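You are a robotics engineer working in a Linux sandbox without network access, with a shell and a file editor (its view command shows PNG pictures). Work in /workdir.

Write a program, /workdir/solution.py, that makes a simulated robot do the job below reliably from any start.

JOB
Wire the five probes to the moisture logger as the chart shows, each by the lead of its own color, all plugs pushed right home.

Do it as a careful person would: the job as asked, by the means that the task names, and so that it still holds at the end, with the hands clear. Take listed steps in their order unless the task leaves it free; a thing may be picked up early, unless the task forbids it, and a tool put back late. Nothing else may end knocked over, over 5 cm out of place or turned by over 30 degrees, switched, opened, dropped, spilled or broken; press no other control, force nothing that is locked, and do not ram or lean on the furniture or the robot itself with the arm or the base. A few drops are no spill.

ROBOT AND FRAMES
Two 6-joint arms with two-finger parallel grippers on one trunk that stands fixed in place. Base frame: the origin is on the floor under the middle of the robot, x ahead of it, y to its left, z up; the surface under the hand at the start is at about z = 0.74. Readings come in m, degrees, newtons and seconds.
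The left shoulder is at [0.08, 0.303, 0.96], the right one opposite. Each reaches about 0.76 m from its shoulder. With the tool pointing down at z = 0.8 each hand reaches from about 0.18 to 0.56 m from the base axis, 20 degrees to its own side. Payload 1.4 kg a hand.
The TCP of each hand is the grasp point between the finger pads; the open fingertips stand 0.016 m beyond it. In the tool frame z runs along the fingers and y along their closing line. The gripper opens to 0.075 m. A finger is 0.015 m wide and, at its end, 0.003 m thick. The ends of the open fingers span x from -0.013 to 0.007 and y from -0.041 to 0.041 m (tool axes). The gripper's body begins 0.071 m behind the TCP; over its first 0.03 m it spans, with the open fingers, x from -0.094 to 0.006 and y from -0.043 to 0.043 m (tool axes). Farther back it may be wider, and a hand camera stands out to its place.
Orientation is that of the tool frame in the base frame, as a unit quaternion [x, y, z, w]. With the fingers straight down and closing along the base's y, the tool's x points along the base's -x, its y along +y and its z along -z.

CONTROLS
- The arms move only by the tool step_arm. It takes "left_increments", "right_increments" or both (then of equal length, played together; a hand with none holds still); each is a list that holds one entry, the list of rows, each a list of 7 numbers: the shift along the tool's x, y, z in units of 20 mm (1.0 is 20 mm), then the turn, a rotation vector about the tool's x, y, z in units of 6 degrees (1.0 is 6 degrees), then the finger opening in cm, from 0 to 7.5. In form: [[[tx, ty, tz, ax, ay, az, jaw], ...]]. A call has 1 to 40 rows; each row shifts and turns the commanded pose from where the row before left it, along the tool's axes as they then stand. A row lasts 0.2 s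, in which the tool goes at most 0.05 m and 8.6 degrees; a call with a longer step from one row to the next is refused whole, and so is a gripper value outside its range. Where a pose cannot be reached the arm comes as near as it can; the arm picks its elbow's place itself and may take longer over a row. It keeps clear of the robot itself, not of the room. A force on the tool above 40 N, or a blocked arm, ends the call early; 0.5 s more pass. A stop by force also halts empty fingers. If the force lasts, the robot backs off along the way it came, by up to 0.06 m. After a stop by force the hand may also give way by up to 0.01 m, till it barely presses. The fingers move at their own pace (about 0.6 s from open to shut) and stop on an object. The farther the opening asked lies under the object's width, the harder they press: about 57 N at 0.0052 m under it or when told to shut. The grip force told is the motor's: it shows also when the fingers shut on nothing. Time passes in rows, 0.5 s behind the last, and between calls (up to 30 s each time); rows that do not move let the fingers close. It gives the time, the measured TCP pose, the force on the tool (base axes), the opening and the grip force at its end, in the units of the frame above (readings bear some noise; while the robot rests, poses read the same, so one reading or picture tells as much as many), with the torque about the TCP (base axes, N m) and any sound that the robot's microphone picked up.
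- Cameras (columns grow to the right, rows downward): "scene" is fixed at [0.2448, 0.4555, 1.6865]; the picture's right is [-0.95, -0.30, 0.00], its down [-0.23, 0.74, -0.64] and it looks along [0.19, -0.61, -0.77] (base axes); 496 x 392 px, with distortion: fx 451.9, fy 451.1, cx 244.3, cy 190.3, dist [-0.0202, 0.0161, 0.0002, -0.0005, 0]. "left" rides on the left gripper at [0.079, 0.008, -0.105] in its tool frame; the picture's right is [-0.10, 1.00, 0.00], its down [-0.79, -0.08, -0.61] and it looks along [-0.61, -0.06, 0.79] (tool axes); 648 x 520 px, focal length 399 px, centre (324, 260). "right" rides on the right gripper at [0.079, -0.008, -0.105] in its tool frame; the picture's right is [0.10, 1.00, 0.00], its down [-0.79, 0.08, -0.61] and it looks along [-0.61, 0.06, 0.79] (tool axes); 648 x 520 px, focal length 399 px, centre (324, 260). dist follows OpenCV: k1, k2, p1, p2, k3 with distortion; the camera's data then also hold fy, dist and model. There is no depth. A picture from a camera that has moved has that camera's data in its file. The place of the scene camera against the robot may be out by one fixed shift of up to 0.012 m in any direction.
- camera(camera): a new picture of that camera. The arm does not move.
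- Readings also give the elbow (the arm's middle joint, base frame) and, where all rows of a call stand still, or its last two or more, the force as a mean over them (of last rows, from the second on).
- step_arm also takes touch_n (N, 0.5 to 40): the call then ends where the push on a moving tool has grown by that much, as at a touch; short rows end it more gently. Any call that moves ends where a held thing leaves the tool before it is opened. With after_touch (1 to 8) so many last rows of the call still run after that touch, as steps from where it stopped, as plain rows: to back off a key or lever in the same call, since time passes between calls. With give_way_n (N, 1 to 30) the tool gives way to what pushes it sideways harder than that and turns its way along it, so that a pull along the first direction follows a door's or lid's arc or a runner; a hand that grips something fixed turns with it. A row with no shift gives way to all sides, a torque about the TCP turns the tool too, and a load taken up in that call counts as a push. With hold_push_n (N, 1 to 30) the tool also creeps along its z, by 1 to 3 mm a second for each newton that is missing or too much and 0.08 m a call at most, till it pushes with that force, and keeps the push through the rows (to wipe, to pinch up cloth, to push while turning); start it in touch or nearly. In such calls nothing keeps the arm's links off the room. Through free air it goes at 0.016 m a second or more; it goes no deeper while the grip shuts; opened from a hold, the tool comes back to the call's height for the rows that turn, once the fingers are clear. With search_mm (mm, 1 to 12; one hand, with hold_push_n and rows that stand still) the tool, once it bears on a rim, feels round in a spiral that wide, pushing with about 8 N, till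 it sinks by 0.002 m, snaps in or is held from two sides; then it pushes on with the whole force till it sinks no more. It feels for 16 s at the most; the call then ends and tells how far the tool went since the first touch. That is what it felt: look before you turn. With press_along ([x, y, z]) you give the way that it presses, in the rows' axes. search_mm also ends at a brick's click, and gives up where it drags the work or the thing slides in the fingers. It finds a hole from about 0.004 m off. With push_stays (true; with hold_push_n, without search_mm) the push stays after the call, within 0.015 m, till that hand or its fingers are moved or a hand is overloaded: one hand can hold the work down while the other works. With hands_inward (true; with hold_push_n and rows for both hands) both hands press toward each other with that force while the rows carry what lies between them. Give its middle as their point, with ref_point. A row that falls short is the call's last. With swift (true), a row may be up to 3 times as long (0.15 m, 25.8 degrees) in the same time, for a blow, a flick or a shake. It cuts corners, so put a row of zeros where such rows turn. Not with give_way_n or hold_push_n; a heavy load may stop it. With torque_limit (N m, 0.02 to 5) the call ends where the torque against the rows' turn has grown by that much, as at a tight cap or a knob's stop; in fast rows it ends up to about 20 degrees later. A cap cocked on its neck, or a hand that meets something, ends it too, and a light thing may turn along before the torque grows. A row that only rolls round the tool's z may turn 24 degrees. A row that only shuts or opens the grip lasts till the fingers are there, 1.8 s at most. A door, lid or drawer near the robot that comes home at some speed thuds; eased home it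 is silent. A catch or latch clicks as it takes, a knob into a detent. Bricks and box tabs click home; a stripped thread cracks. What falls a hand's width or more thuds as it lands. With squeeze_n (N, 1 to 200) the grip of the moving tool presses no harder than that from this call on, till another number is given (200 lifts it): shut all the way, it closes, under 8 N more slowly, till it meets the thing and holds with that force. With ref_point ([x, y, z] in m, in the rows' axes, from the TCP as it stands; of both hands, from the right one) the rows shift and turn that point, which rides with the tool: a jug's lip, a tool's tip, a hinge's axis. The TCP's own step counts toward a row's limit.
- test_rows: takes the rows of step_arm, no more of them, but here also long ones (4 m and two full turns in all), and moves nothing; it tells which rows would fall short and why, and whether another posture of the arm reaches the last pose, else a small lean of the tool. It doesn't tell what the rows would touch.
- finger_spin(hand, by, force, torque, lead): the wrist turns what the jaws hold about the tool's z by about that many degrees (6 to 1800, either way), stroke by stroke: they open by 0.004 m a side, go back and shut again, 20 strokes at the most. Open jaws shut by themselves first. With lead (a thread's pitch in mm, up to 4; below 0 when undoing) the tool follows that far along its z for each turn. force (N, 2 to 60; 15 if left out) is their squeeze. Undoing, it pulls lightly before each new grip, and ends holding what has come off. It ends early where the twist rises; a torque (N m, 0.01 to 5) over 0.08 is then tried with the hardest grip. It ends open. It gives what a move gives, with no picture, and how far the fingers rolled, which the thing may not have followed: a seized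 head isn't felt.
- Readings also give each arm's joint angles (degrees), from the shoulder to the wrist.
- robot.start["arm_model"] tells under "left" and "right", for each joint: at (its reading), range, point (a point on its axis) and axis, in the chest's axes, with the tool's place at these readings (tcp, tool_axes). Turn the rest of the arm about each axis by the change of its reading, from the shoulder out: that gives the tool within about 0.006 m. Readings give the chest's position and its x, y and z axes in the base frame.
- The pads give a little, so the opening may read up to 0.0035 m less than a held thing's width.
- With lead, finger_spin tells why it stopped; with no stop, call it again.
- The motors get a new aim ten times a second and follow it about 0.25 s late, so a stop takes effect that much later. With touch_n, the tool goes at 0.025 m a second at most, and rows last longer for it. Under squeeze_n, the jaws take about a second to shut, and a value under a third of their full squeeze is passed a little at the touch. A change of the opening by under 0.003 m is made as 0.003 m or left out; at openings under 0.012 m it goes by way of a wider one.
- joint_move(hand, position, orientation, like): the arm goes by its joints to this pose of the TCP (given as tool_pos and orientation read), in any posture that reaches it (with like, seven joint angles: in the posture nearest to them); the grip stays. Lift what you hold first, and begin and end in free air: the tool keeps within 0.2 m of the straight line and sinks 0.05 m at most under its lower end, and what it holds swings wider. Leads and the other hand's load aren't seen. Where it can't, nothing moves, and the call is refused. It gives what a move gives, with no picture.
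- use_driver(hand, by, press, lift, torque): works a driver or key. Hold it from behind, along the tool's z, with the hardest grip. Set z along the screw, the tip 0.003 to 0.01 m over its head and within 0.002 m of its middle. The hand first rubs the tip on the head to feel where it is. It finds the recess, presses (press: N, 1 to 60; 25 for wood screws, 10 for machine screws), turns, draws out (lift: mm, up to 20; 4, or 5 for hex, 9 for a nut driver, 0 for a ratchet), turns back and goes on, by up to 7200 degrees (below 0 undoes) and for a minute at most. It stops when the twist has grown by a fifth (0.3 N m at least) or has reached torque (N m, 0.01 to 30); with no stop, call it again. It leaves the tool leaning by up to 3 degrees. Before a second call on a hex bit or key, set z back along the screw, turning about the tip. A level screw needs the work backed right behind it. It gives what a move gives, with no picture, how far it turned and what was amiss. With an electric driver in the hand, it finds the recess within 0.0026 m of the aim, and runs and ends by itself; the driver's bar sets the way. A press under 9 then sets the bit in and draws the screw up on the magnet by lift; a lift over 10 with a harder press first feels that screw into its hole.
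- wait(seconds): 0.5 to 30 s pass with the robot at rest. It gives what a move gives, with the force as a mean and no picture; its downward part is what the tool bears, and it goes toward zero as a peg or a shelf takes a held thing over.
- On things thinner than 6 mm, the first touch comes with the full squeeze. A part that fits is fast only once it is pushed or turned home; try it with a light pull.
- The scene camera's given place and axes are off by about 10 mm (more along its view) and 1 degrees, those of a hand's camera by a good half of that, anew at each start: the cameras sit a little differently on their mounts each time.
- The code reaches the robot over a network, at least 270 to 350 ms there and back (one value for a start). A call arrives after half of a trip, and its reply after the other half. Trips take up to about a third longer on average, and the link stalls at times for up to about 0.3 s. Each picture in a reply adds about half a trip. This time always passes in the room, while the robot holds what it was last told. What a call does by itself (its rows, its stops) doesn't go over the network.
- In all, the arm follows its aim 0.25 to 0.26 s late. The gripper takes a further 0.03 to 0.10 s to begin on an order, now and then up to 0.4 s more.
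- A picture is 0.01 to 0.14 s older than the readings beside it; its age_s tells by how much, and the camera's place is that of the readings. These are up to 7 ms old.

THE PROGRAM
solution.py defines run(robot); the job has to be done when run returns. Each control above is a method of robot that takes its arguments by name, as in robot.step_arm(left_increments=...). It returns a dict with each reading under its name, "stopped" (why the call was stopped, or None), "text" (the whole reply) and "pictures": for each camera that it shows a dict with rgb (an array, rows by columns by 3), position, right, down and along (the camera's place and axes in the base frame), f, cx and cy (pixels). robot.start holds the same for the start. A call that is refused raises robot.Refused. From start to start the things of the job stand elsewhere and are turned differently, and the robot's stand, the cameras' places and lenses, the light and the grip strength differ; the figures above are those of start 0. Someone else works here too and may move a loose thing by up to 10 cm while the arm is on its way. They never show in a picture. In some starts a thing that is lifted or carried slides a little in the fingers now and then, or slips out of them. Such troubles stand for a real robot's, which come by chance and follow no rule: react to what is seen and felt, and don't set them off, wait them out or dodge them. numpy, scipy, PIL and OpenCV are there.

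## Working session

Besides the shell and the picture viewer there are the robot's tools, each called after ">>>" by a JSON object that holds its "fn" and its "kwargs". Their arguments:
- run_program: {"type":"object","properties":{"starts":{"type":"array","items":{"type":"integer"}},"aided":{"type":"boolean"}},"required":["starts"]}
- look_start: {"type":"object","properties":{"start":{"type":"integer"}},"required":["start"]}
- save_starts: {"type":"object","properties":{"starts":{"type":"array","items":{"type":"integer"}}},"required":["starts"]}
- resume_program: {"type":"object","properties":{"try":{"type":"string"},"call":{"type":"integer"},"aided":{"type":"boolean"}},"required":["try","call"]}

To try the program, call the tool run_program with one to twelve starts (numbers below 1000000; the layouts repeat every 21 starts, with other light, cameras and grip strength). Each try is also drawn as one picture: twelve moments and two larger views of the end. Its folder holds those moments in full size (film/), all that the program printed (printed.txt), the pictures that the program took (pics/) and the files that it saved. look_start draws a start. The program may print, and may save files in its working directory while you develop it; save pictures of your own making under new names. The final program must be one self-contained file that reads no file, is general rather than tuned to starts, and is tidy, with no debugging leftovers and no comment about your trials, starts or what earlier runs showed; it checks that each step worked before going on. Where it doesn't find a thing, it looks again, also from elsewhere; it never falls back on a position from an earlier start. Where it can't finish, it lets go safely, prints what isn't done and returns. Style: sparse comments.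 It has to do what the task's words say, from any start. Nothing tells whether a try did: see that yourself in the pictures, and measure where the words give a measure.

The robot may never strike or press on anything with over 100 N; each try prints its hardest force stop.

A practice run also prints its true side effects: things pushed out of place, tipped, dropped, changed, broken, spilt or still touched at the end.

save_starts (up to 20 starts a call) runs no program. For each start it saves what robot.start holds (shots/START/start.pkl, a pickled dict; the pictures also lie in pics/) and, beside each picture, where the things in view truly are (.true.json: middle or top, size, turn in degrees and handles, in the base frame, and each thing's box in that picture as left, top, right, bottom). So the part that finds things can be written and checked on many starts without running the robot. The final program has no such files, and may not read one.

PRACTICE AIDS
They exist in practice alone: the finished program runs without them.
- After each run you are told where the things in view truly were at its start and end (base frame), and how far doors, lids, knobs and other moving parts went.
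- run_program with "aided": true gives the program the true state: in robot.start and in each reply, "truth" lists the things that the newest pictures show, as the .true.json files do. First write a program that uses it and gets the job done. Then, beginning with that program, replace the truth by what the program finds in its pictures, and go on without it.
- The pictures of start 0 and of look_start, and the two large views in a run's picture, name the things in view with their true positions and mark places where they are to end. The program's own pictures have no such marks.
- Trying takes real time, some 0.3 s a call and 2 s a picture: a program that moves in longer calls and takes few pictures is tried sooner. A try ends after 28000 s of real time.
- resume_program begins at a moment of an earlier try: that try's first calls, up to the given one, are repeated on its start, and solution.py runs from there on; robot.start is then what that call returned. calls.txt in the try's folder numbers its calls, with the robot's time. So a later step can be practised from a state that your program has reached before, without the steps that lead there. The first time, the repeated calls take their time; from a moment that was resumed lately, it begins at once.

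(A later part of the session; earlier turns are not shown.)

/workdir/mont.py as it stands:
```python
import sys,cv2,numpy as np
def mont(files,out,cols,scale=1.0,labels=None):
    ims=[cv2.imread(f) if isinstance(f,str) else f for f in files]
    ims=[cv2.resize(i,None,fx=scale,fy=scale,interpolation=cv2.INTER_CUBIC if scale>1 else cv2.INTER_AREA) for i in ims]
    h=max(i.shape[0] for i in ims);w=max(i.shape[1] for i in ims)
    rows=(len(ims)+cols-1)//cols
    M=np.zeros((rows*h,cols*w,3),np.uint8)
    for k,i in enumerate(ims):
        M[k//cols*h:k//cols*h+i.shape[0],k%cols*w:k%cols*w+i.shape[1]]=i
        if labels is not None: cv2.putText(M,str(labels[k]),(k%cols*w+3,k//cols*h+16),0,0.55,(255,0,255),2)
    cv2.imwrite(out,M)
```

```bash
cd /workdir && sed -n 331,640p src/job.py; cat src/e25.py; cat param
```

```text
                           glide(arm, (top, lay.roll), (over, lay.roll), int(8 + 45 * norm(over - top))),
                           glide(arm, (over, lay.roll), (first, lay.roll), 8), lay.poses)

    def draw_out(self, arm, anchor, way, lay):
        """Lift the held cord round its seated plug, neither taut nor slack, and lay the loose plug down."""
        reach, dome = way - 0.055, []
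        ends = (np.r_[arm.pose()[0], roll_of(arm)], np.r_[lay.poses[0][0], lay.roll])
        for *point, roll in np.linspace(*ends, 24):
            offset = flat(point - anchor)
            offset *= min(0.8 * reach / max(norm(offset), 0.01), 1)
            dome.append(hanging_pose(arm, anchor + offset + np.sqrt(reach ** 2 - offset @ offset) * UP, roll))
        log('draw', lay.line[3] * 1000, round(lay.cost, 1), np.degrees([ends[0][3], lay.roll]))
        return self.convey(arm, CORD_RADIUS, dome, lay.poses)

    def put_down(self, arm, colour, end, plug):
        """Lay the plug that the arm may still hold beside the logger."""
        lay = self.plan_put_down(arm, colour, end, plug) if arm.holds(PLUG_RADIUS) else Lay(np.inf)
        log('put down', round(lay.cost, 1), lay.poses and (lay.line[0] * 1000, (lay.line[0] - lay.line[1])[:2] * 4000))
        done = False
        if lay.poses and self.bench.anchor(colour) is None:
            done = self.hoist(arm, PLUG_RADIUS, lay)
        elif lay.poses:
            (p, R), = lay.poses
            done = (arm.travel(p + lay.line[1] - lay.line[0] + 0.06 * UP, R) and arm.move(p + 0.02 * UP, R, rest=0)
                    and arm.move(p, R, 0.008))
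        self.leave(arm, colour, lay.line[1:2] if done else None)

    def move_by_plug(self, colour, end, planned):
        grasp = self.pick_up(planned, colour)
        if grasp:
            self.put_down(grasp.arm, colour, end, gripped(grasp))

    def move_by_cord(self, colour, planned, way, lay):
        arm, anchor = planned.arm, self.bench.anchor(colour)
        if not self.pick_up(planned, colour):
            return
        if anchor is None:
            self.leave(arm, colour, lay.line[[9, 14]] if self.hoist(arm, CORD_RADIUS, lay) else None)
        else:
            self.leave(arm, colour, lay.line[3:4] if self.draw_out(arm, anchor, way, lay) else None)

    def drag(self, arm, lay):
        """Set the shut fingertips down behind a cord and draw them over the table."""
        log('drag', arm.side, lay.line * 1000, round(lay.cost, 1), 'lean', np.degrees(np.arccos(-lay.poses[0][1][2, 2])).round())
        p, R = lay.poses[0]
        self.bench.tried.append(lay.line[0])
        self.use(arm).settle()
        arm.jaw = 2.4
        if not arm.travel(p + 0.03 * UP, R):
            return
        arm.grip(0, 2)
        log("  look", arm.look().n)
        arm.move(p + 0.002 * UP, R, 0.008)
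        for _ in range(6):
            if arm.rise(-0.004) > -0.002:
                break
        sink = (arm.pose()[0][2] - p[2] - 0.01) * UP
        arm.follow([pose for (a, A), (b, B) in zip(lay.poses, lay.poses[1:]) for pose in arm.line((a + sink, A), (b + sink, B), 0.007)])
        log("  look", arm.look().n)
        p, R = arm.pose()
        arm.move(p + 0.04 * UP, R, 0.012, 0)

    def sight_plug(self, arm, colour):
        """How the plug sits in the fingers, looked at from more than one place if need be; None if it is gone."""
        for _ in range(3):
            if not arm.holds(PLUG_RADIUS):
                break
            plug = find_held(arm.look(), colour)
            if plug is not None:
                return plug
            p, R = arm.pose()
            arm.move(p + 0.03 * UP + 0.03 * unit(arm.base - flat(p)), R)
        return None

    def lever(self, arm, colour, wall, held, goal, overlap):
        """One stroke against a wall with the plug held loosely, looking now and then how far it has come round."""
        inward, path = wall[1], functools.partial(pivot_path, wall, held, goal, overlap)
        (p,), (R,) = pivot_path(wall, held, goal, 0, [held])
        go = arm.move if norm(arm.pose()[0] - p) < 0.1 else arm.travel
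        if not (go(p - 0.02 * inward + 0.06 * UP, R) and arm.move(p - 0.015 * inward, R, 0.015, 0)):
            return
        arm.grip(0, 2, squeeze_n=PARAM.get('squeeze', 5))
        aim, step, angle = held, max(held - goal - 18, 10), 90
        while angle > goal + 3 and aim > goal - (16 if angle < 90 else 3) and arm.holds(PLUG_RADIUS):
            if not arm.follow(list(zip(*path(np.linspace(aim, aim - step, int(step / 4) + 2))))):
                break
            aim -= step
            log('  stage', round(aim))
            plug = find_held(arm.look(), colour, -10, 54)
            angle = 90 if plug is None else angle_of(plug)
            step = np.clip(0.7 * (angle - goal), 4, 11)
        p, R = arm.pose()
        arm.move(p - 0.02 * inward, R, 0.01, 0)
        arm.grip(0, 2, squeeze_n=200)
        arm.move(p - 0.03 * inward + 0.065 * UP, R)

    def stand_up(self, arm, colour, held, goal):
        """Lever the plug against a wall until it points nearly along the fingers."""
        plug = find_held(arm.look(), colour, held - 8, held + 8) or held_at(held)
        for stroke in range(4):
            wall = plan_pivot(arm, self.bench, colour, held, goal, arm.pose()[0])[1]
            if wall is None or not arm.holds(PLUG_RADIUS):
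                break
            log('wall', wall[0] * 1000, wall[1][:2] * 100, wall[2], 'goal', goal)
            self.lever(arm, colour, wall, held, goal, 0.012 + 0.004 * stroke - (norm(plug[0] - PINCH) + 0.002 - LEVER) / 2)
            plug = self.sight_plug(arm, colour)
            if plug is None or angle_of(plug) < goal + 8 + 2 * stroke:
                break
            held = angle_of(plug) + 4
        arm.held = plug
        return plug is not None and 3 < angle_of(plug) < 46

    def sight_hole(self, arm, colour, end, trail):
        """Hold the plug upright over its hole. Gives the hole's place and the pattern round it, or None."""
        bench = self.bench
        for attempt in range(4):
            hole = bench.hole(colour, end)
            cost, R = plan_seat(arm, bench, hole, arm.held, turn(UP * (0, 0, 1.2, -1.2)[attempt]) @ trail)
            if cost == np.inf or not arm.travel(hole + 0.022 * UP - R @ arm.held[0], R):
                return None
            view, angle = arm.look(), angle_of(arm.held)
            bench.note(view)
            plug = find_held(view, colour, -10, 54)
            if plug is not None and plug[2] > arm.held[2] - 0.3:
                arm.held = plug
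            if abs(angle_of(arm.held) - angle) > 2.5 and not attempt:
                continue
            seen = find_hole(view, hole, 0.012) if norm(bench.hole(colour, end) - hole) < 0.008 else None
            log('  hole', view.n, None if seen is None else (seen - hole) * 1000, 'seat', round(cost, 1), true_held(view, colour))
            if seen is not None:
                grid = level_grid(seen, 0, (0.018, 0.018), 0.0003)
                return seen, pattern(view, grid, lengths(grid - seen) < 0.002 + (PORT_RADIUS if end == "port" else SOCKET_RADIUS))
            arm.move(hole + 0.12 * UP - R @ arm.held[0], R)
            bench.note(arm.look())
        return None

    def insert(self, arm, colour, end, trail):
        """Set the pin down, see how far off the hole it is and set it down again, till it sinks in; then push it home."""
        sighted = self.sight_hole(arm, colour, end, trail)
        if sighted is None:
            return False
        hole, patch = sighted
        R = arm.pose()[1]
        away = unit(flat(hole - arm.eye(*arm.pose())[0]))
        aside = np.cross(UP, away)

        def offset():
            view = arm.look()
            score, shift = match(pattern(view, level_grid(hole, 0, (0.028, 0.028), 0.0003)), patch)
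            miss = view.on_plane(view.project(arm.tip()), hole[2]) - hole - 0.0003 * np.r_[shift, 0]
            log('  offset', view.n, np.array([miss @ away, miss @ aside]) * 1000, 'score', round(float(score), 2), 'shift', shift * 0.3, 'tip', (arm.tip() - hole) * 1000, true_held(view, colour))
            return miss

        arc, target = arm.jacobian()[:, 1], hole + 0.003 * away + 0.002 * aside
        arm.move(target + 0.01 * arc / arc[2] - R @ arm.held[0], R, 0.008)
        arm.snapped, level, near = False, None, 0
        for _ in range(12):
            if not arm.holds(PLUG_RADIUS):
                return False
            if level:
                arm.steer(target)
            arm.touch_down(level or hole[2], bool(level))
            miss, z = offset(), arm.tip()[2]
            level = z if level is None or abs(z - level - 0.001) < 0.003 or z > level else level
            if abs(miss @ aside) < 0.0025 and miss @ away < 0.0025:
                if 0.0006 < norm(miss) < 0.0025:
                    arm.press(-4 * UP - 2 * unit(miss))
                arm.press(-12 * UP, 3)
                log('  pressed', round((arm.tip()[2] - level) * 1000, 1))
                if arm.snapped or (arm.tip()[2] < level - 0.0035 and offset() @ away < -0.003):
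                    return self.push_home(arm, hole, away, level)
                arm.press(-UP, 2)
                miss = offset()
                if arm.tip()[2] < level - 0.0015 and miss @ away < -0.0025:
                    return self.push_home(arm, hole, away, level)
                near += norm(miss) < 0.0012
            target = arm.tip() - miss + 0.0004 * min(near, 4) * turn(UP * 2.4 * near) @ away
            arm.rise(level + 0.005 - arm.tip()[2] + 0.01 * (miss @ away < -0.006))
        return False

    def push_home(self, arm, hole, away, level):
        """Push ever harder, rocking the plug, until it snaps in. Where it sticks part way, grip it anew."""
        pivot, aside = hole - 0.004 * UP, np.cross(UP, away)
        rocks = ((21, -3, 0), (25, -3, 0), (25, -6, 0), (25, 0, 0), (25, 3, 0), (25, -9, 0), (25, -4, 4), (25, -4, -4),
                 (25, -12, 0), (29, -6, 0), (33, -3, 0), (36, 0, 0))
        for _ in range(3):
            for force in (16, 21):
                if not arm.snapped:
                    arm.press(-force * UP, 2)
                    log('  push', force, 0, 0, arm.snapped)
            p, R = arm.pose()
            for force, a, b in rocks:
                if arm.snapped or not arm.holds(PLUG_RADIUS):
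                    break
                tilt = turn(np.radians(a) * aside + np.radians(b) * away)
                arm.press(-force * UP, 2, arm.joints(pivot + tilt @ (p - pivot), tilt @ R))
                log('  push', force, a, b, arm.snapped)
            arm.press(0 * UP, 2)
            log('  pushed', arm.snapped, 'depth', round((level - arm.tip()[2]) * 1000, 1))
            if arm.snapped or arm.tip()[2] > level - 0.005 or not arm.holds(PLUG_RADIUS):
                break
            arm.grip(1.9, 2)
            arm.grip(0, 3)
        return arm.snapped

    def seat(self, arm, colour, end, trail):
        """Insert the held plug; if that fails, see anew how it sits in the fingers and try once more."""
        for _ in range(2):
            if self.insert(arm, colour, end, trail):
                return True
            p, R = arm.pose()
            arm.move(p + 0.03 * UP, R, 0.006, 0)
            plug = self.sight_plug(arm, colour)
            if plug is None or not 3 < angle_of(plug) < 46:
                break
            arm.held = plug
        return False

    def plug_in(self, colour, end, planned, goal):
        arm, bench, grasp = planned.arm, self.bench, self.pick_up(planned, colour)
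        if grasp is None:
            return
        trail, places = heading(0), []
        ready = self.stand_up(arm, colour, angle_of(gripped(grasp)), goal)
        if ready and bench.anchor(colour) is None:
            lay = plan_trail(arm, bench, colour, end, arm.held, self.seats(colour, other(end)))
            trail, places = unit(lay.line[1] - lay.line[0]), [lay.line[3]]
            ready = self.hoist(arm, PLUG_RADIUS, lay)
        if ready and self.seat(arm, colour, end, trail):
            bench.seated.add((colour, end))
            bench.tried, bench.doubted = [], []
            log('SEATED', colour, end)
            self.leave(arm, colour, places)
        else:
            log('FAILED', colour, end)
            self.put_down(arm, colour, end, arm.held or gripped(grasp))

    def advance(self, colour, end, limit):
        """Plug in if the cost of that is under the limit; else bring the lead to a better place and return False."""
        bench = self.bench
        for look in (self.locate, self.search):
            views = look(colour)
            cost, grasp, goal = self.plan_plugging(colour, end)
            log('plan', colour, end, round(cost, 1))
            if cost < limit:
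                self.plug_in(colour, end, grasp, goal)
                return True
            grasp = self.plan_by_plug(colour, end)
            if grasp.cost < 18:
                self.move_by_plug(colour, end, grasp)
                return False
        traced, cord, drags = self.traced(colour, views), Grasp(np.inf), []
        if len(traced[0]):
            bench.cords[colour] = traced[0]
            cord, way, lay = self.plan_by_cord(colour, end, views, traced)
            if bench.anchor(colour) is None and min(cord.cost + 4, grasp.cost) > 22:
                drags = [(arm, drag) for arm in self.arms for drag in [plan_drag(arm, bench, *traced)] if drag.poses]
        if drags:
            self.drag(*min(drags, key=lambda drag: drag[1].cost))
        elif cord.cost + 4 < grasp.cost:
            self.move_by_cord(colour, cord, way, lay)
        elif grasp.arm:
            self.move_by_plug(colour, end, grasp)
        return False

    def open_ends(self, colour):
        return [end for end in ENDS if (colour, end) not in self.bench.seated]

    def wire(self, colour):
        moves = 0
        for _ in range(12):
            if not self.open_ends(colour) or moves > 6:
                break
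            checkpoint(self)
            moves = 0 if self.advance(colour, self.open_ends(colour)[0], 9 + 4 * moves) else moves + 1

    def order(self):
        """The leads that lie nearest come first, as their places are needed for laying out the others."""
        def rank(colour):
            depth = max((place[0] for place in self.bench.places[colour]), default=1)
            return 200 * depth + min(self.plan_plugging(colour, ENDS[0])[0], 20)

        return sorted((colour for colour in COLOURS if self.open_ends(colour)), key=rank)


def run(robot):
    job = Job(Spy(robot)) if not RESUME else restore(robot)
    try:
        if not job.bench.wiring:
            job.survey()
        for colour in job.order() * 2:
            job.wire(colour)
        job.inspect(job.bench.ports()[2] + [0.06, 0, 0], 0.3, (0, 60, -60))
        job.park(job.busy)
        print("open:", [(colour, end) for colour in COLOURS for end in job.open_ends(colour)])
    except Unfinished as reason:
        print("Not finished:", reason)
    finally:
        dump(job)


def run(robot):
    job = Job(Spy(robot))
    try:
        job.survey()
        far = [c for c in job.order() if job.plan_by_plug(c, 'port').cost > 5]
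        log('far', far)
        for colour in far:
            for k in range(4):
                checkpoint(job)
                job.advance(colour, 'port', -9)
                if job.bench.places[colour] and max(p[0] for p in job.bench.places[colour]) < 0.52: break
    finally:
        dump(job)
{'limit':330}
```

```bash
cd /workdir && ls runs | tr '\n' ' '; echo; cat t44.py; cat t36.py; cat dev.py | head -60; cat ed.py; nproc
```

```text
003_start0 004_start0 005_start0 005_start4 006_start21 007_start0 007_start16 007_start4 007_start8 008_start16 008_start4 008_start8 009_start4 010_start4 011_start22 011_start23 011_start24 011_start26 011_start28 011_start30 011_start33 011_start34 011_start36 011_start38 012_start22 012_start23 012_start24 012_start26 012_start30 012_start33 012_start36 012_start38 013_start0 013_start15 014_start0 014_start15 014_start2 015_start0 015_start15 015_start16 015_start2 015_start20 015_start3 016_start0 016_start16 016_start3 017_start16 018_start0 018_start15 018_start16 018_start3 019_start0 019_start15 019_start16 019_start3 020_start0 020_start1 020_start2 020_start3 020_start4 020_start5 020_start6 020_start7 020_start8 020_start9 021_start0 021_start1 021_start2 021_start3 021_start4 021_start5 021_start6 021_start7 021_start8 021_start9 022_start10 022_start11 022_start12 022_start13 022_start14 022_start15 022_start16 022_start17 022_start5 022_start9 023_start11 023_start14 023_start5 023_start9 
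from t36 import *
import dev
dev.log=lambda *a:None
ims=[]
def ang(g): return '%s%s'%(g.arm.side[0].upper(),np.round(Rot.from_matrix(g.tilt).as_euler('ZXY',degrees=True)).astype(int).tolist()) if g.arm else ''
for run in sys.argv[1:]:
    job,V=first(run); b=job.bench; b.tried=[]; b.doubted=[]
    im,px=mosaic(job,V); draw_bench(job,im,px); t=time.time(); order=job.order(); print('==',run,order,round(time.time()-t,1))
    for c in order:
        t=time.time(); cost,g,goal=job.plan_plugging(c,'port'); t1=time.time()-t; line=f'{c[0]} {cost:.1f} {ang(g) if g else ""}'
        if cost>9:
            t=time.time(); g2=job.plan_by_plug(c,'port'); line+=f' | plug {g2.cost:.1f} {ang(g2)} {time.time()-t:.1f}s'
            if g2.cost>18:
                tr=job.traced(c,V)
                if len(tr[0]):
                    dots(im,px(tr[0]),BGR[c],1)
                    rods,ways=cord_rods(b,*tr,[b.cords[o] for o in COLOURS if o!=c],tr[2].max()/2)
                    g3=min((plan_grasp(a,b,rods,CORD_RADIUS,CORD_ANGLES) for a in job.arms),key=lambda g:g.cost); line+=f' | cord {g3.cost:.1f} {ang(g3)}'
                    if g3.arm: dots(im,px(g3.centre),(0,0,0),4)
                    t=time.time()
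                    for a in job.arms:
                        D=plan_drag(a,b,*tr)
                        if D.poses: line+=f' | drag {a.side} {D.cost:.1f} lean {np.degrees(np.arccos(-D.poses[0][1][2,2])):.0f}'; dots(im,px(np.linspace(*D.line,20)),(255,0,255),1.5)
                    line+=f' {time.time()-t:.1f}s'
        b.expect(c); b.seated|={(c,'port')}
        S=job.seats(c,'probe'); sc=job.seat_costs(c,'probe'); a=job.nearest(b.hole(c,'port')); lay=plan_trail(a,b,c,'port',held_at(22),S); dots(im,px(lay.line),BGR[c],3)
        line+=' || '+' '.join(f'{a.side[0]}{v:.0f}/{sc[a][1]}' for a,v in S.items())+f' bed {lay.cost:.1f} {(lay.line[1][:2]*1000).round()}'
        print(line,f'{t1:.1f}s'); b.seated|={(c,'probe')}
    ims.append(im[40:400,40:760])
mont(ims,'v/a.png',2,0.9,sys.argv[1:])
from dev import *
import re
def first(run):
    job,V=load(run,set(range(0,75)))
    ck=sorted(glob.glob(f'runs/{run}/ck*.pkl'),key=lambda f:int(f.split('ck')[-1][:-4]))[0]
    S=pickle.load(open(ck,'rb')); b=job.bench; b.__dict__.update(S['bench']); V=[v for v in V if v.n<S['n']-1]
    for c in COLOURS: b.cords[c]=trace_cord(find_cord(V,c,b,TABLE+0.009,0.6),None)[0]
    return job,V
if __name__=='__main__':
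  ims=[]
  for run in sys.argv[1:]:
    job,V=first(run); b=job.bench
    im,px=mosaic(job,V); draw_bench(job,im,px)
    for c in ("yellow", "blue", "green", "red", "white"):
        seats={a:cost for a,(cost,_) in job.seats(c,'port',heading(0)).items()}
        res=[]
        for a in job.arms:
            t=time.time(); g=min([plan_grasp(a,b,one_rod(*pl),PLUG_RADIUS,PLUG_ANGLES) for pl in b.plugs[c]]+[Grasp(np.inf)],key=lambda g:g.cost)
            if g.arm is None: continue
            L=plan_lay(a,b,c,gripped(g),seats)
            if L.poses:
                print(run,c,a.side,'grasp',round(g.cost,1),'angle',round(angle_of(gripped(g))),'lay',round(L.cost,1),'roll',np.degrees(L.roll).round(),'A',L.line[0,:2]*1000,'B',L.line[-1,:2]*1000,'top',L.poses[0][0]*1000,'lean',np.degrees(np.arccos(-L.poses[0][1][2,2])).round(),round(time.time()-t,1))
                res.append((g.cost+L.cost,L))
        if res:
            L=min(res,key=lambda r:r[0])[1]; dots(im,px(L.line),BGR[c],2); dots(im,px(np.array([p for p,_ in L.poses])),BGR[c],0.8)
        b.expect(c); b.seated|={(c,'port'),(c,'probe')}
    ims.append(im[60:])
  mont(ims,'v/a.png',2,0.8,sys.argv[1:])
import pickle,glob,time,sys,json,os
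from mont import mont
OFFLINE=True
for _f in ('core','dbg','view','arm','see','bench','plan','job'): exec(compile(open(f'/workdir/src/{_f}.py').read(),f'/workdir/src/{_f}.py','exec'))
def bgr(v): return v.rgb[...,::-1].copy()
def dots(im,uv,c=(0,255,255),r=1):
    for p in np.reshape(uv,(-1,2)):
        if np.all(np.abs(p)<3000): cv2.circle(im,(int(round(p[0]*8)),int(round(p[1]*8))),int(r*8),c,-1,cv2.LINE_AA,3)
class Fake:
    Refused=Exception
def load(run,only=None):
    run=run if run.startswith('runs') else 'runs/'+run
    S=pickle.load(open(run+'/state.pkl','rb')); r=Fake(); r.start=S['start']; job=Job(r)
    for a in job.arms:
        a.errors=np.r_[S['errors'][a.side],0,0,0][:15]; p,R=a.told; pic=r.start['pictures'][a.side]
        a.mount=S['mounts'][a.side] if 'mounts' in S else (R.T@(pic['position']-p),R.T@camera_axes(pic))
    job.bench.__dict__.update(S['bench']); views=[]
    files=sorted(glob.glob(run+'/pics/*.png'),key=lambda f:int(os.path.basename(f).split('_')[0])); files=[f for f in files if '/000_' not in f and 'scene' not in f]
    files=files[-len(S['views']):]
    for d,f in zip(S['views'],files):
        if only is not None and d['n'] not in only: continue
        a=job.arms[d['side']=='right']; a.opening=d['opening']; a.q=d['q']; a.held=d.get('held')
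        v=View(dict(d['picture'],rgb=cv2.imread(f)[...,::-1]),a); v.n=d['n']; v.truth=d['truth']; v.file=f; views.append(v)
    return job,views
def load_rec(s):
    f=f'v/rec{s}.pkl'
    r=Fake(); r.start=pickle.load(open(f'shots/{s}/start.pkl','rb')); job=Job(r); views=[]
    for k,e in enumerate(pickle.load(open(f'runs/012_start{s}/rec.pkl','rb'))):
        a=job.arms[e['side']=='right']; a.opening=e['opening']; v=View(e['pic'],a); v.n=k; v.truth=e['truth']; views.append(v)
    b=job.bench
    if not os.path.exists(f):
        sights=[(v,find_rings(v),find_sockets(v)) for v in views]
        for v,rings,_ in sights:
            P=v.on_plane(rings,PORT_Z); row=row_of_ports(P)
            if row is not None: b.set_ports(P[row])
        tips=[]
        for a in job.arms:
            own=[v for v in views[:12] if v.arm is a]; tips.append((own[0],find_fingertips(own)))
        b.guess_sockets(sights)
        for l in(True,False): b.calibrate(job.arms,tips,sights,l)
        pickle.dump((b.logger,b.sockets,[a.errors for a in job.arms]),open(f,'wb'))
    b.logger,b.sockets,E=pickle.load(open(f,'rb'))
    for a,e in zip(job.arms,E): a.errors=e
    for v in views: v.place()
    return job,views
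def mosaic(job,V,z=0.743,cell=0.0015):
    y0=job.bench.logger[1]
    xs=np.arange(0.85,0.22,-cell); ys=np.arange(y0+0.62,y0-0.55,-cell)
    P=np.dstack(np.meshgrid(xs,ys,[z],indexing='ij')); best=np.zeros(P.shape[:2]); im=np.zeros(P.shape,np.uint8)
    for v in V:
        d=v.origin-P; w=d[...,2]/lengths(d)*v.shows(P); m=w>best; best[m]=w[m]; im[m]=sample(bgr(v),v.project(P))[m]
    return im,lambda p:np.stack([(ys[0]-p[...,1])/cell,(xs[0]-p[...,0])/cell],-1)
BGR=dict(blue=(255,120,0),green=(0,255,0),yellow=(0,255,255),white=(255,255,255),red=(0,0,255))
def draw_bench(job,im,px):
    b=job.bench
    xs=np.arange(0.22,0.85,0.002); ys=np.arange(-1,1,0.002); P=np.dstack(np.meshgrid(xs,ys,[TABLE+0.02],indexing='ij'))
    dots(im,px(P[abs(b.clearance(P))<0.0008]),(255,0,255),0.5); dots(im,px(P[abs(b.mapped(b.ground,P))<0.0015]),(255,255,0),0.5)
def truth_job(s):
    r=Fake(); r.start=pickle.load(open(f'shots/{s}/start.pkl','rb')); job=Job(r); b=job.bench
    T={}
def sub(f,a,b,n=1):
    s=open(f'/workdir/src/{f}.py').read(); assert s.count(a)>=1,(f,a); open(f'/workdir/src/{f}.py','w').write(s.replace(a,b) if n==0 else s.replace(a,b,n))
def between(f,a,b,new):
    s=open(f'/workdir/src/{f}.py').read(); i=s.index(a); j=s.index(b,i) if b else len(s); open(f'/workdir/src/{f}.py','w').write(s[:i]+new+s[j:])
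2
```

```bash
cd /workdir && (python3 t44.py 021_start0 021_start1 021_start2 021_start3 021_start4 021_start6 021_start7 021_start8 > v/o1.txt 2>&1; cp v/a.png v/a1.png) & cd /workdir; sleep 5; sed "s#v/a.png#v/a2.png#" t44.py > t44b.py; python3 t44b.py 023_start5 023_start14 022_start9 022_start10 022_start12 022_start13 > v/o2.txt 2>&1; wait; cat v/o1.txt v/o2.txt
```

```text
== 021_start0 ['blue', 'yellow', 'green', 'red', 'white'] 1.4
b -0.3 R[0, 0, 15] || linf/22 r3/22 bed 12.2 [ 364. -478.] 0.4s
y 4.1 R[-24, 0, 15] || linf/22 r2/22 bed 11.1 [ 365. -569.] 0.4s
g 9.0 R[0, -12, 0] | plug 1.8 R[0, -16, 0] 0.8s || l16/25 r6/25 bed 13.9 [375.  76.] 0.3s
r 18.3 R[36, -12, 22] | plug 4.0 R[180, 24, 0] 0.3s || linf/22 r3/22 bed 18.7 [377. -60.] 0.3s
w inf  | plug 0.8 L[0, 0, -12] 0.9s || linf/22 r5/22 bed 17.8 [ 376. -614.] 0.3s
== 021_start1 ['blue', 'green', 'red', 'yellow', 'white'] 1.5
b 0.5 R[0, 0, 15] || l16/31 r2/22 bed 14.5 [ 365. -420.] 0.2s
g 12.4 R[12, -6, 0] | plug 4.2 R[180, 8, -12] 0.5s || l12/22 r20/37 bed 29.0 [375. 134.] 0.3s
r 14.0 R[12, -12, 0] | plug 1.2 R[0, -8, -12] 0.4s || linf/22 r3/22 bed 13.6 [ 362. -602.] 0.3s
y 15.9 R[-36, -12, 8] | plug 2.2 R[180, 0, -33] 1.2s || linf/22 r2/22 bed 16.9 [ 353. -510.] 0.5s
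w inf  | plug 0.0 L[0, 0, 0] 0.5s || linf/22 r4/22 bed 18.6 [ 352. -555.] 0.3s
== 021_start2 ['blue', 'green', 'red', 'yellow', 'white'] 1.2
b 1.8 R[0, 0, 15] || l32/43 r2/22 bed 11.2 [ 376. -485.] 0.4s
g 5.1 R[12, -6, 8] || l21/22 r10/28 bed 16.3 [ 375. -531.] 0.2s
r 15.5 R[0, -6, 0] | plug 1.8 R[180, 16, 0] 0.5s || linf/22 r3/22 bed 12.5 [ 414. -665.] 0.3s
y inf  | plug 0.0 L[0, 0, 0] 1.0s || linf/22 r2/22 bed 8.9 [ 374. -576.] 0.3s
w inf  | plug 15.3 R[-18, -16, 31] 0.4s || linf/22 r4/22 bed 11.1 [ 384. -622.] 0.2s
== 021_start3 ['blue', 'green', 'red', 'yellow', 'white'] 1.2
b 1.2 R[0, 0, 15] || l15/31 r3/22 bed 11.9 [ 371. -431.] 0.3s
g 6.3 R[0, -12, 8] || l23/22 r20/37 bed 31.0 [ 373. -476.] 0.3s
r 10.5 R[12, -12, 22] | plug 4.0 R[0, -24, 0] 0.4s || linf/22 r3/22 bed 14.9 [ 387. -612.] 0.2s
y 30.4 L[-12, 0, 0] | plug 0.0 L[180, 0, 0] 0.6s || linf/22 r2/22 bed 12.9 [ 374. -522.] 0.5s
w inf  | plug 2.7 L[0, 0, -33] 0.5s || linf/22 r5/22 bed 15.7 [ 376. -567.] 0.2s
== 021_start4 ['blue', 'green', 'red', 'yellow', 'white'] 1.2
b 0.9 R[0, 0, 15] || l21/34 r3/22 bed 11.5 [ 369. -428.] 0.3s
g 7.0 R[0, -6, 0] || l12/22 r11/31 bed 17.5 [ 370. -474.] 0.3s
r 12.4 R[0, -6, -8] | plug 1.2 R[0, -8, -12] 0.4s || linf/22 r3/22 bed 10.6 [ 391. -609.] 0.3s
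y 14.4 R[-36, -12, 15] | plug 2.2 R[180, 0, -33] 1.0s || linf/22 r2/22 bed 9.3 [ 370. -519.] 0.4s
w inf  | plug 2.2 L[0, 0, -33] 0.5s || linf/22 r5/22 bed 11.0 [ 370. -565.] 0.2s
== 021_start6 ['blue', 'green', 'yellow', 'white', 'red'] 1.1
b 0.6 R[0, 0, 15] || l31/40 r3/22 bed 12.3 [ 415. -432.] 0.3s
g inf  | plug 17.1 R[18, -24, 12] 0.5s || linf/25 r25/40 bed 36.1 [ 416. -478.] 0.2s
y inf  | plug 1.6 R[180, 0, -24] 1.0s || linf/22 r2/22 bed 13.5 [ 416. -523.] 0.3s
w inf  | plug 0.4 L[180, 8, 0] 0.6s || linf/22 r4/22 bed 14.5 [ 406. -568.] 0.4s
r inf  | plug 5.2 R[180, 16, 0] 0.5s || linf/22 r4/22 bed 11.0 [ 417. -614.] 0.2s
== 021_start7 ['blue', 'red', 'yellow', 'green', 'white'] 1.7
b 1.5 R[0, 0, 15] || l22/34 r3/22 bed 12.8 [ 373. -434.] 0.3s
r 5.5 R[0, -6, 22] || linf/22 r3/22 bed 17.0 [403. -16.] 0.2s
y 5.7 R[-36, 0, 15] || linf/22 r2/22 bed 10.5 [378.  75.] 0.5s
g 8.4 R[24, -6, 22] || l17/22 r15/34 bed 19.3 [386. 121.] 0.3s
w inf  | plug 0.0 L[180, 0, 0] 0.5s || linf/22 r5/22 bed 15.8 [380.  30.] 0.4s
== 021_start8 ['blue', 'yellow', 'green', 'white', 'red'] 1.3
b 1.0 R[0, 0, 15] || l25/34 r2/22 bed 11.4 [ 384. -422.] 0.4s
y 8.1 R[-36, 0, 15] || linf/22 r2/22 bed 11.1 [ 376. -512.] 0.4s
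g 11.9 R[24, -6, 8] | plug 4.0 R[0, -24, 0] 0.6s || l13/22 r25/40 bed 15.1 [390. 133.] 0.3s
w inf  | plug 2.6 L[0, -8, -33] 0.6s || linf/22 r5/22 bed 12.8 [ 382. -558.] 0.2s
r 22.5 R[36, -12, 0] | plug 2.5 R[0, -8, -24] 0.5s || linf/22 r3/22 bed 12.9 [ 389. -603.] 0.3s
== 023_start5 ['blue', 'yellow', 'red', 'green', 'white'] 1.1
b 0.6 R[0, 0, 15] || linf/22 r6/25 bed 17.2 [ 409. -435.] 0.3s
y 7.2 R[-12, 0, 0] || linf/22 r2/22 bed 15.0 [ 406. -526.] 0.3s
r 21.3 R[36, -12, 22] | plug 3.7 R[0, -16, -12] 0.5s || linf/22 r3/22 bed 9.9 [ 414. -617.] 0.2s
g inf  | plug inf  0.0s | cord 16.5 R[0, -15, 0] 0.9s || l7/22 r22/40 bed 18.0 [408. 118.] 0.3s
w inf  | plug inf  0.0s | cord 48.5 R[180, -15, -36] | drag left 20.0 lean 45 1.8s || linf/22 r4/22 bed 14.8 [ 405. -571.] 0.2s
== 023_start14 ['blue', 'yellow', 'white', 'red', 'green'] 1.1
b 0.2 R[0, 0, 15] || l28/40 r8/28 bed 17.4 [ 454. -422.] 0.3s
y 6.4 R[-24, -6, 15] || linf/22 r2/22 bed 8.1 [ 444. -513.] 0.4s
w inf  | plug 0.4 L[180, 8, 0] 0.5s || linf/22 r10/31 bed 15.1 [ 445. -558.] 0.2s
r inf  | plug 11.4 R[180, 24, -12] 0.2s || linf/22 r4/25 bed 10.3 [ 456. -603.] 0.2s
g inf  | plug inf  0.0s | cord 14.0 R[-144, 0, -36] 1.5s || l22/22 rinf/22 bed 30.2 [433. 132.] 0.2s
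== 022_start9 ['blue', 'yellow', 'red', 'green', 'white'] 1.3
b 0.4 R[0, 0, 15] || l27/40 r3/22 bed 12.4 [ 377. -449.] 0.3s
y 2.4 R[-12, 0, 15] || linf/22 r2/22 bed 8.3 [ 369. -539.] 0.5s
r 9.5 R[-12, -6, 0] | plug 1.8 R[180, 16, 0] 0.4s || linf/22 r3/22 bed 8.3 [ 371. -630.] 0.3s
g 7.3 R[0, -6, 0] || l19/22 r11/31 bed 20.1 [388. 106.] 0.3s
w 3.8 R[0, 0, 15] || linf/22 r4/22 bed 10.7 [ 370. -585.] 0.3s
== 022_start10 ['blue', 'yellow', 'white', 'green', 'red'] 1.1
b 1.2 R[0, 0, 15] || l21/37 r3/22 bed 12.0 [ 375. -470.] 0.3s
y inf  | plug 1.2 R[180, 8, -12] 0.9s || linf/22 r2/22 bed 13.3 [ 380. -561.] 0.2s
w inf  | plug 1.3 L[0, 0, -12] 0.5s || linf/22 r5/22 bed 15.5 [383.  -6.] 0.2s
g 14.4 R[-24, -6, 8] | plug 5.5 R[180, 8, -24] 0.6s || l23/22 r13/34 bed 25.4 [377.  84.] 0.3s
r inf  | plug 4.0 R[180, 24, 0] 0.4s || linf/22 r3/22 bed 17.4 [ 385. -651.] 0.2s
== 022_start12 ['blue', 'yellow', 'white', 'red', 'green'] 1.3
b 1.3 R[0, 0, 15] || l26/40 r5/28 bed 14.1 [ 431. -415.] 0.3s
y 14.4 R[12, -12, 15] | plug 4.0 R[0, -24, 0] 1.0s || linf/22 r2/22 bed 7.3 [ 423. -505.] 0.5s
w inf  | plug 1.2 L[180, 8, -12] 0.5s || linf/22 r5/25 bed 10.6 [ 425. -551.] 0.2s
r inf  | plug 12.9 R[18, -16, 24] 0.5s || linf/22 r3/22 bed 7.2 [ 437. -596.] 0.1s
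g inf  | plug 6.5 R[0, -16, 24] 0.6s || l18/22 r29/43 bed 25.6 [412. 139.] 0.2s
== 022_start13 ['blue', 'yellow', 'red', 'green', 'white'] 1.3
b 1.3 R[0, 0, 15] || l22/34 r3/22 bed 15.1 [ 364. -427.] 0.4s
y 14.8 R[12, -12, 8] | plug 0.0 L[0, 0, 0] 1.0s || linf/22 r3/22 bed 12.2 [375.  82.] 0.4s
r 8.3 R[-12, -6, 0] || linf/22 r3/22 bed 15.6 [376.  -9.] 0.4s
g 9.2 R[12, -6, 22] | plug 2.4 R[180, 8, -24] 0.8s || l12/22 r14/34 bed 14.0 [386. 127.] 0.6s
w inf  | plug 2.6 L[0, -16, -12] 0.8s || linf/22 r5/22 bed 17.5 [ 365. -563.] 0.3s
```

View /workdir/v/a2.png

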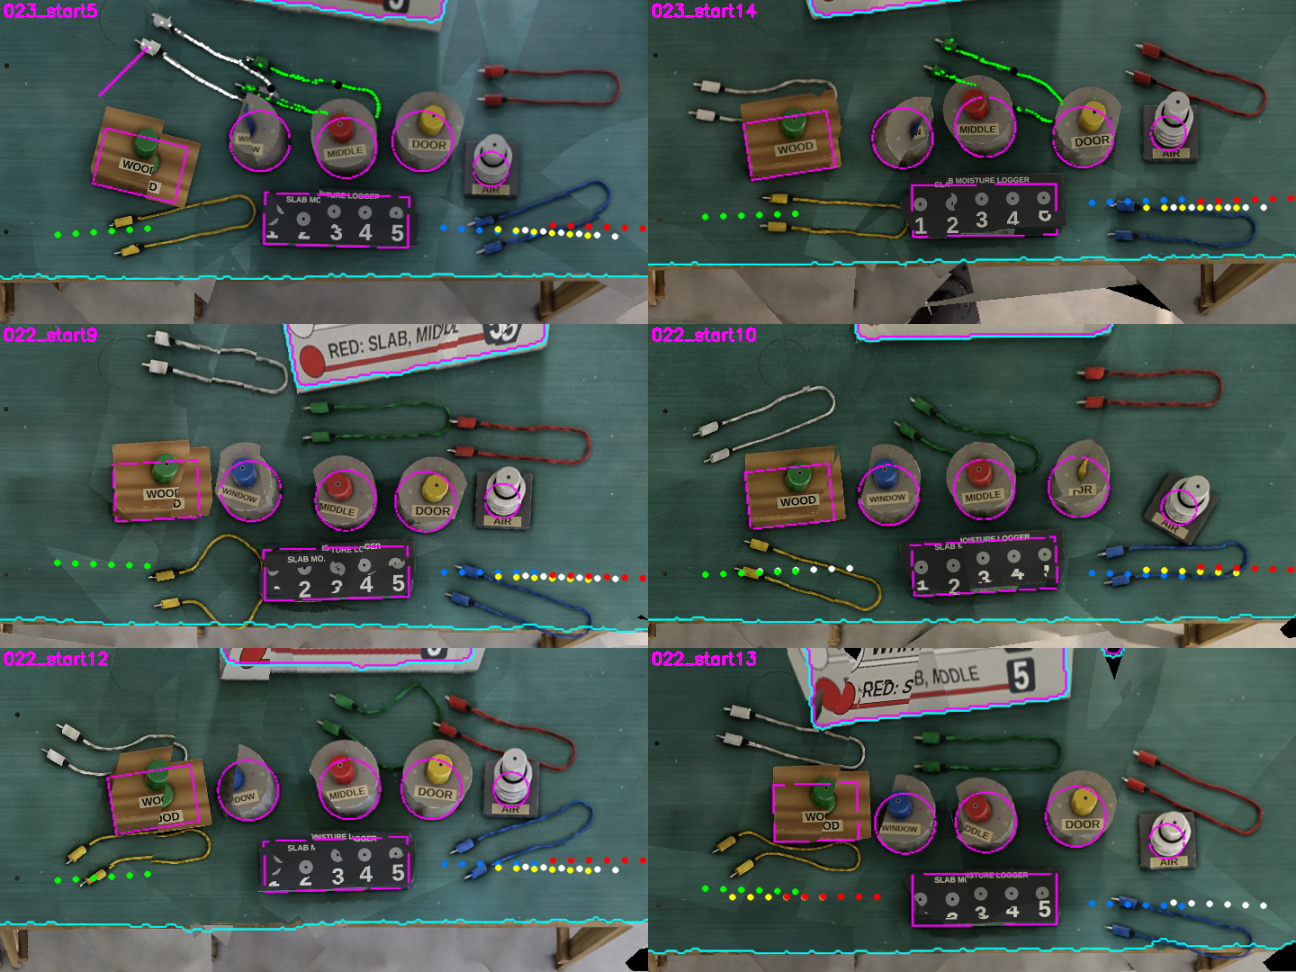

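```bash
cd /workdir && python3 dg.py 023_start14 | cut -c1-220 | head -120
```

```text
== runs/023_start14
54 r (656,-474>72)(701,-488>72)v1 port:inf GR[180,24,-12] ! replan 35.8
61 r (658,-475>72)(704,-490>71)v1 port:inf tr0.46 r (657,-476>71)(702,-490>71)v3 port:inf DRAG[601,-649,742]
81 r v1 port:inf tr0.25 r (673,-536>42)v3 port:inf GRc[-144,8,-36][5,0,-1] MISS
102 r v1 port:inf tr0.2 tr0.26 r (680,-536>32)(635,-557>-148)v6 port:inf GRc[180,-15,12][-3,-2,2] HO
136 g (670,-137>68)(713,-156>66)v1 port:inf tr0.27 g (668,-138>65)(711,-157>66)v3 port:inf GRc[36,0,-36][-3,-6,-2] MISS
157 g (668,-138>61)(710,-162>70)v1 port:inf tr0.31 g (668,-139>66)(711,-162>72)v3 port:inf GRc[180,8,-24] unseen[3,2,4] MISS
178 g (668,-138>67)(710,-163>70)v1 port:inf tr0.32 g (668,-138>66)(711,-163>69)v3 port:inf GRc[-128,8,-36][2,2,2] MISS
200 g (667,-130>68)(713,-152>78)v1 port:inf tr0.28 g (669,-137>66)(714,-155>69)v3 port:inf GRc[52,8,-36] unseen
```

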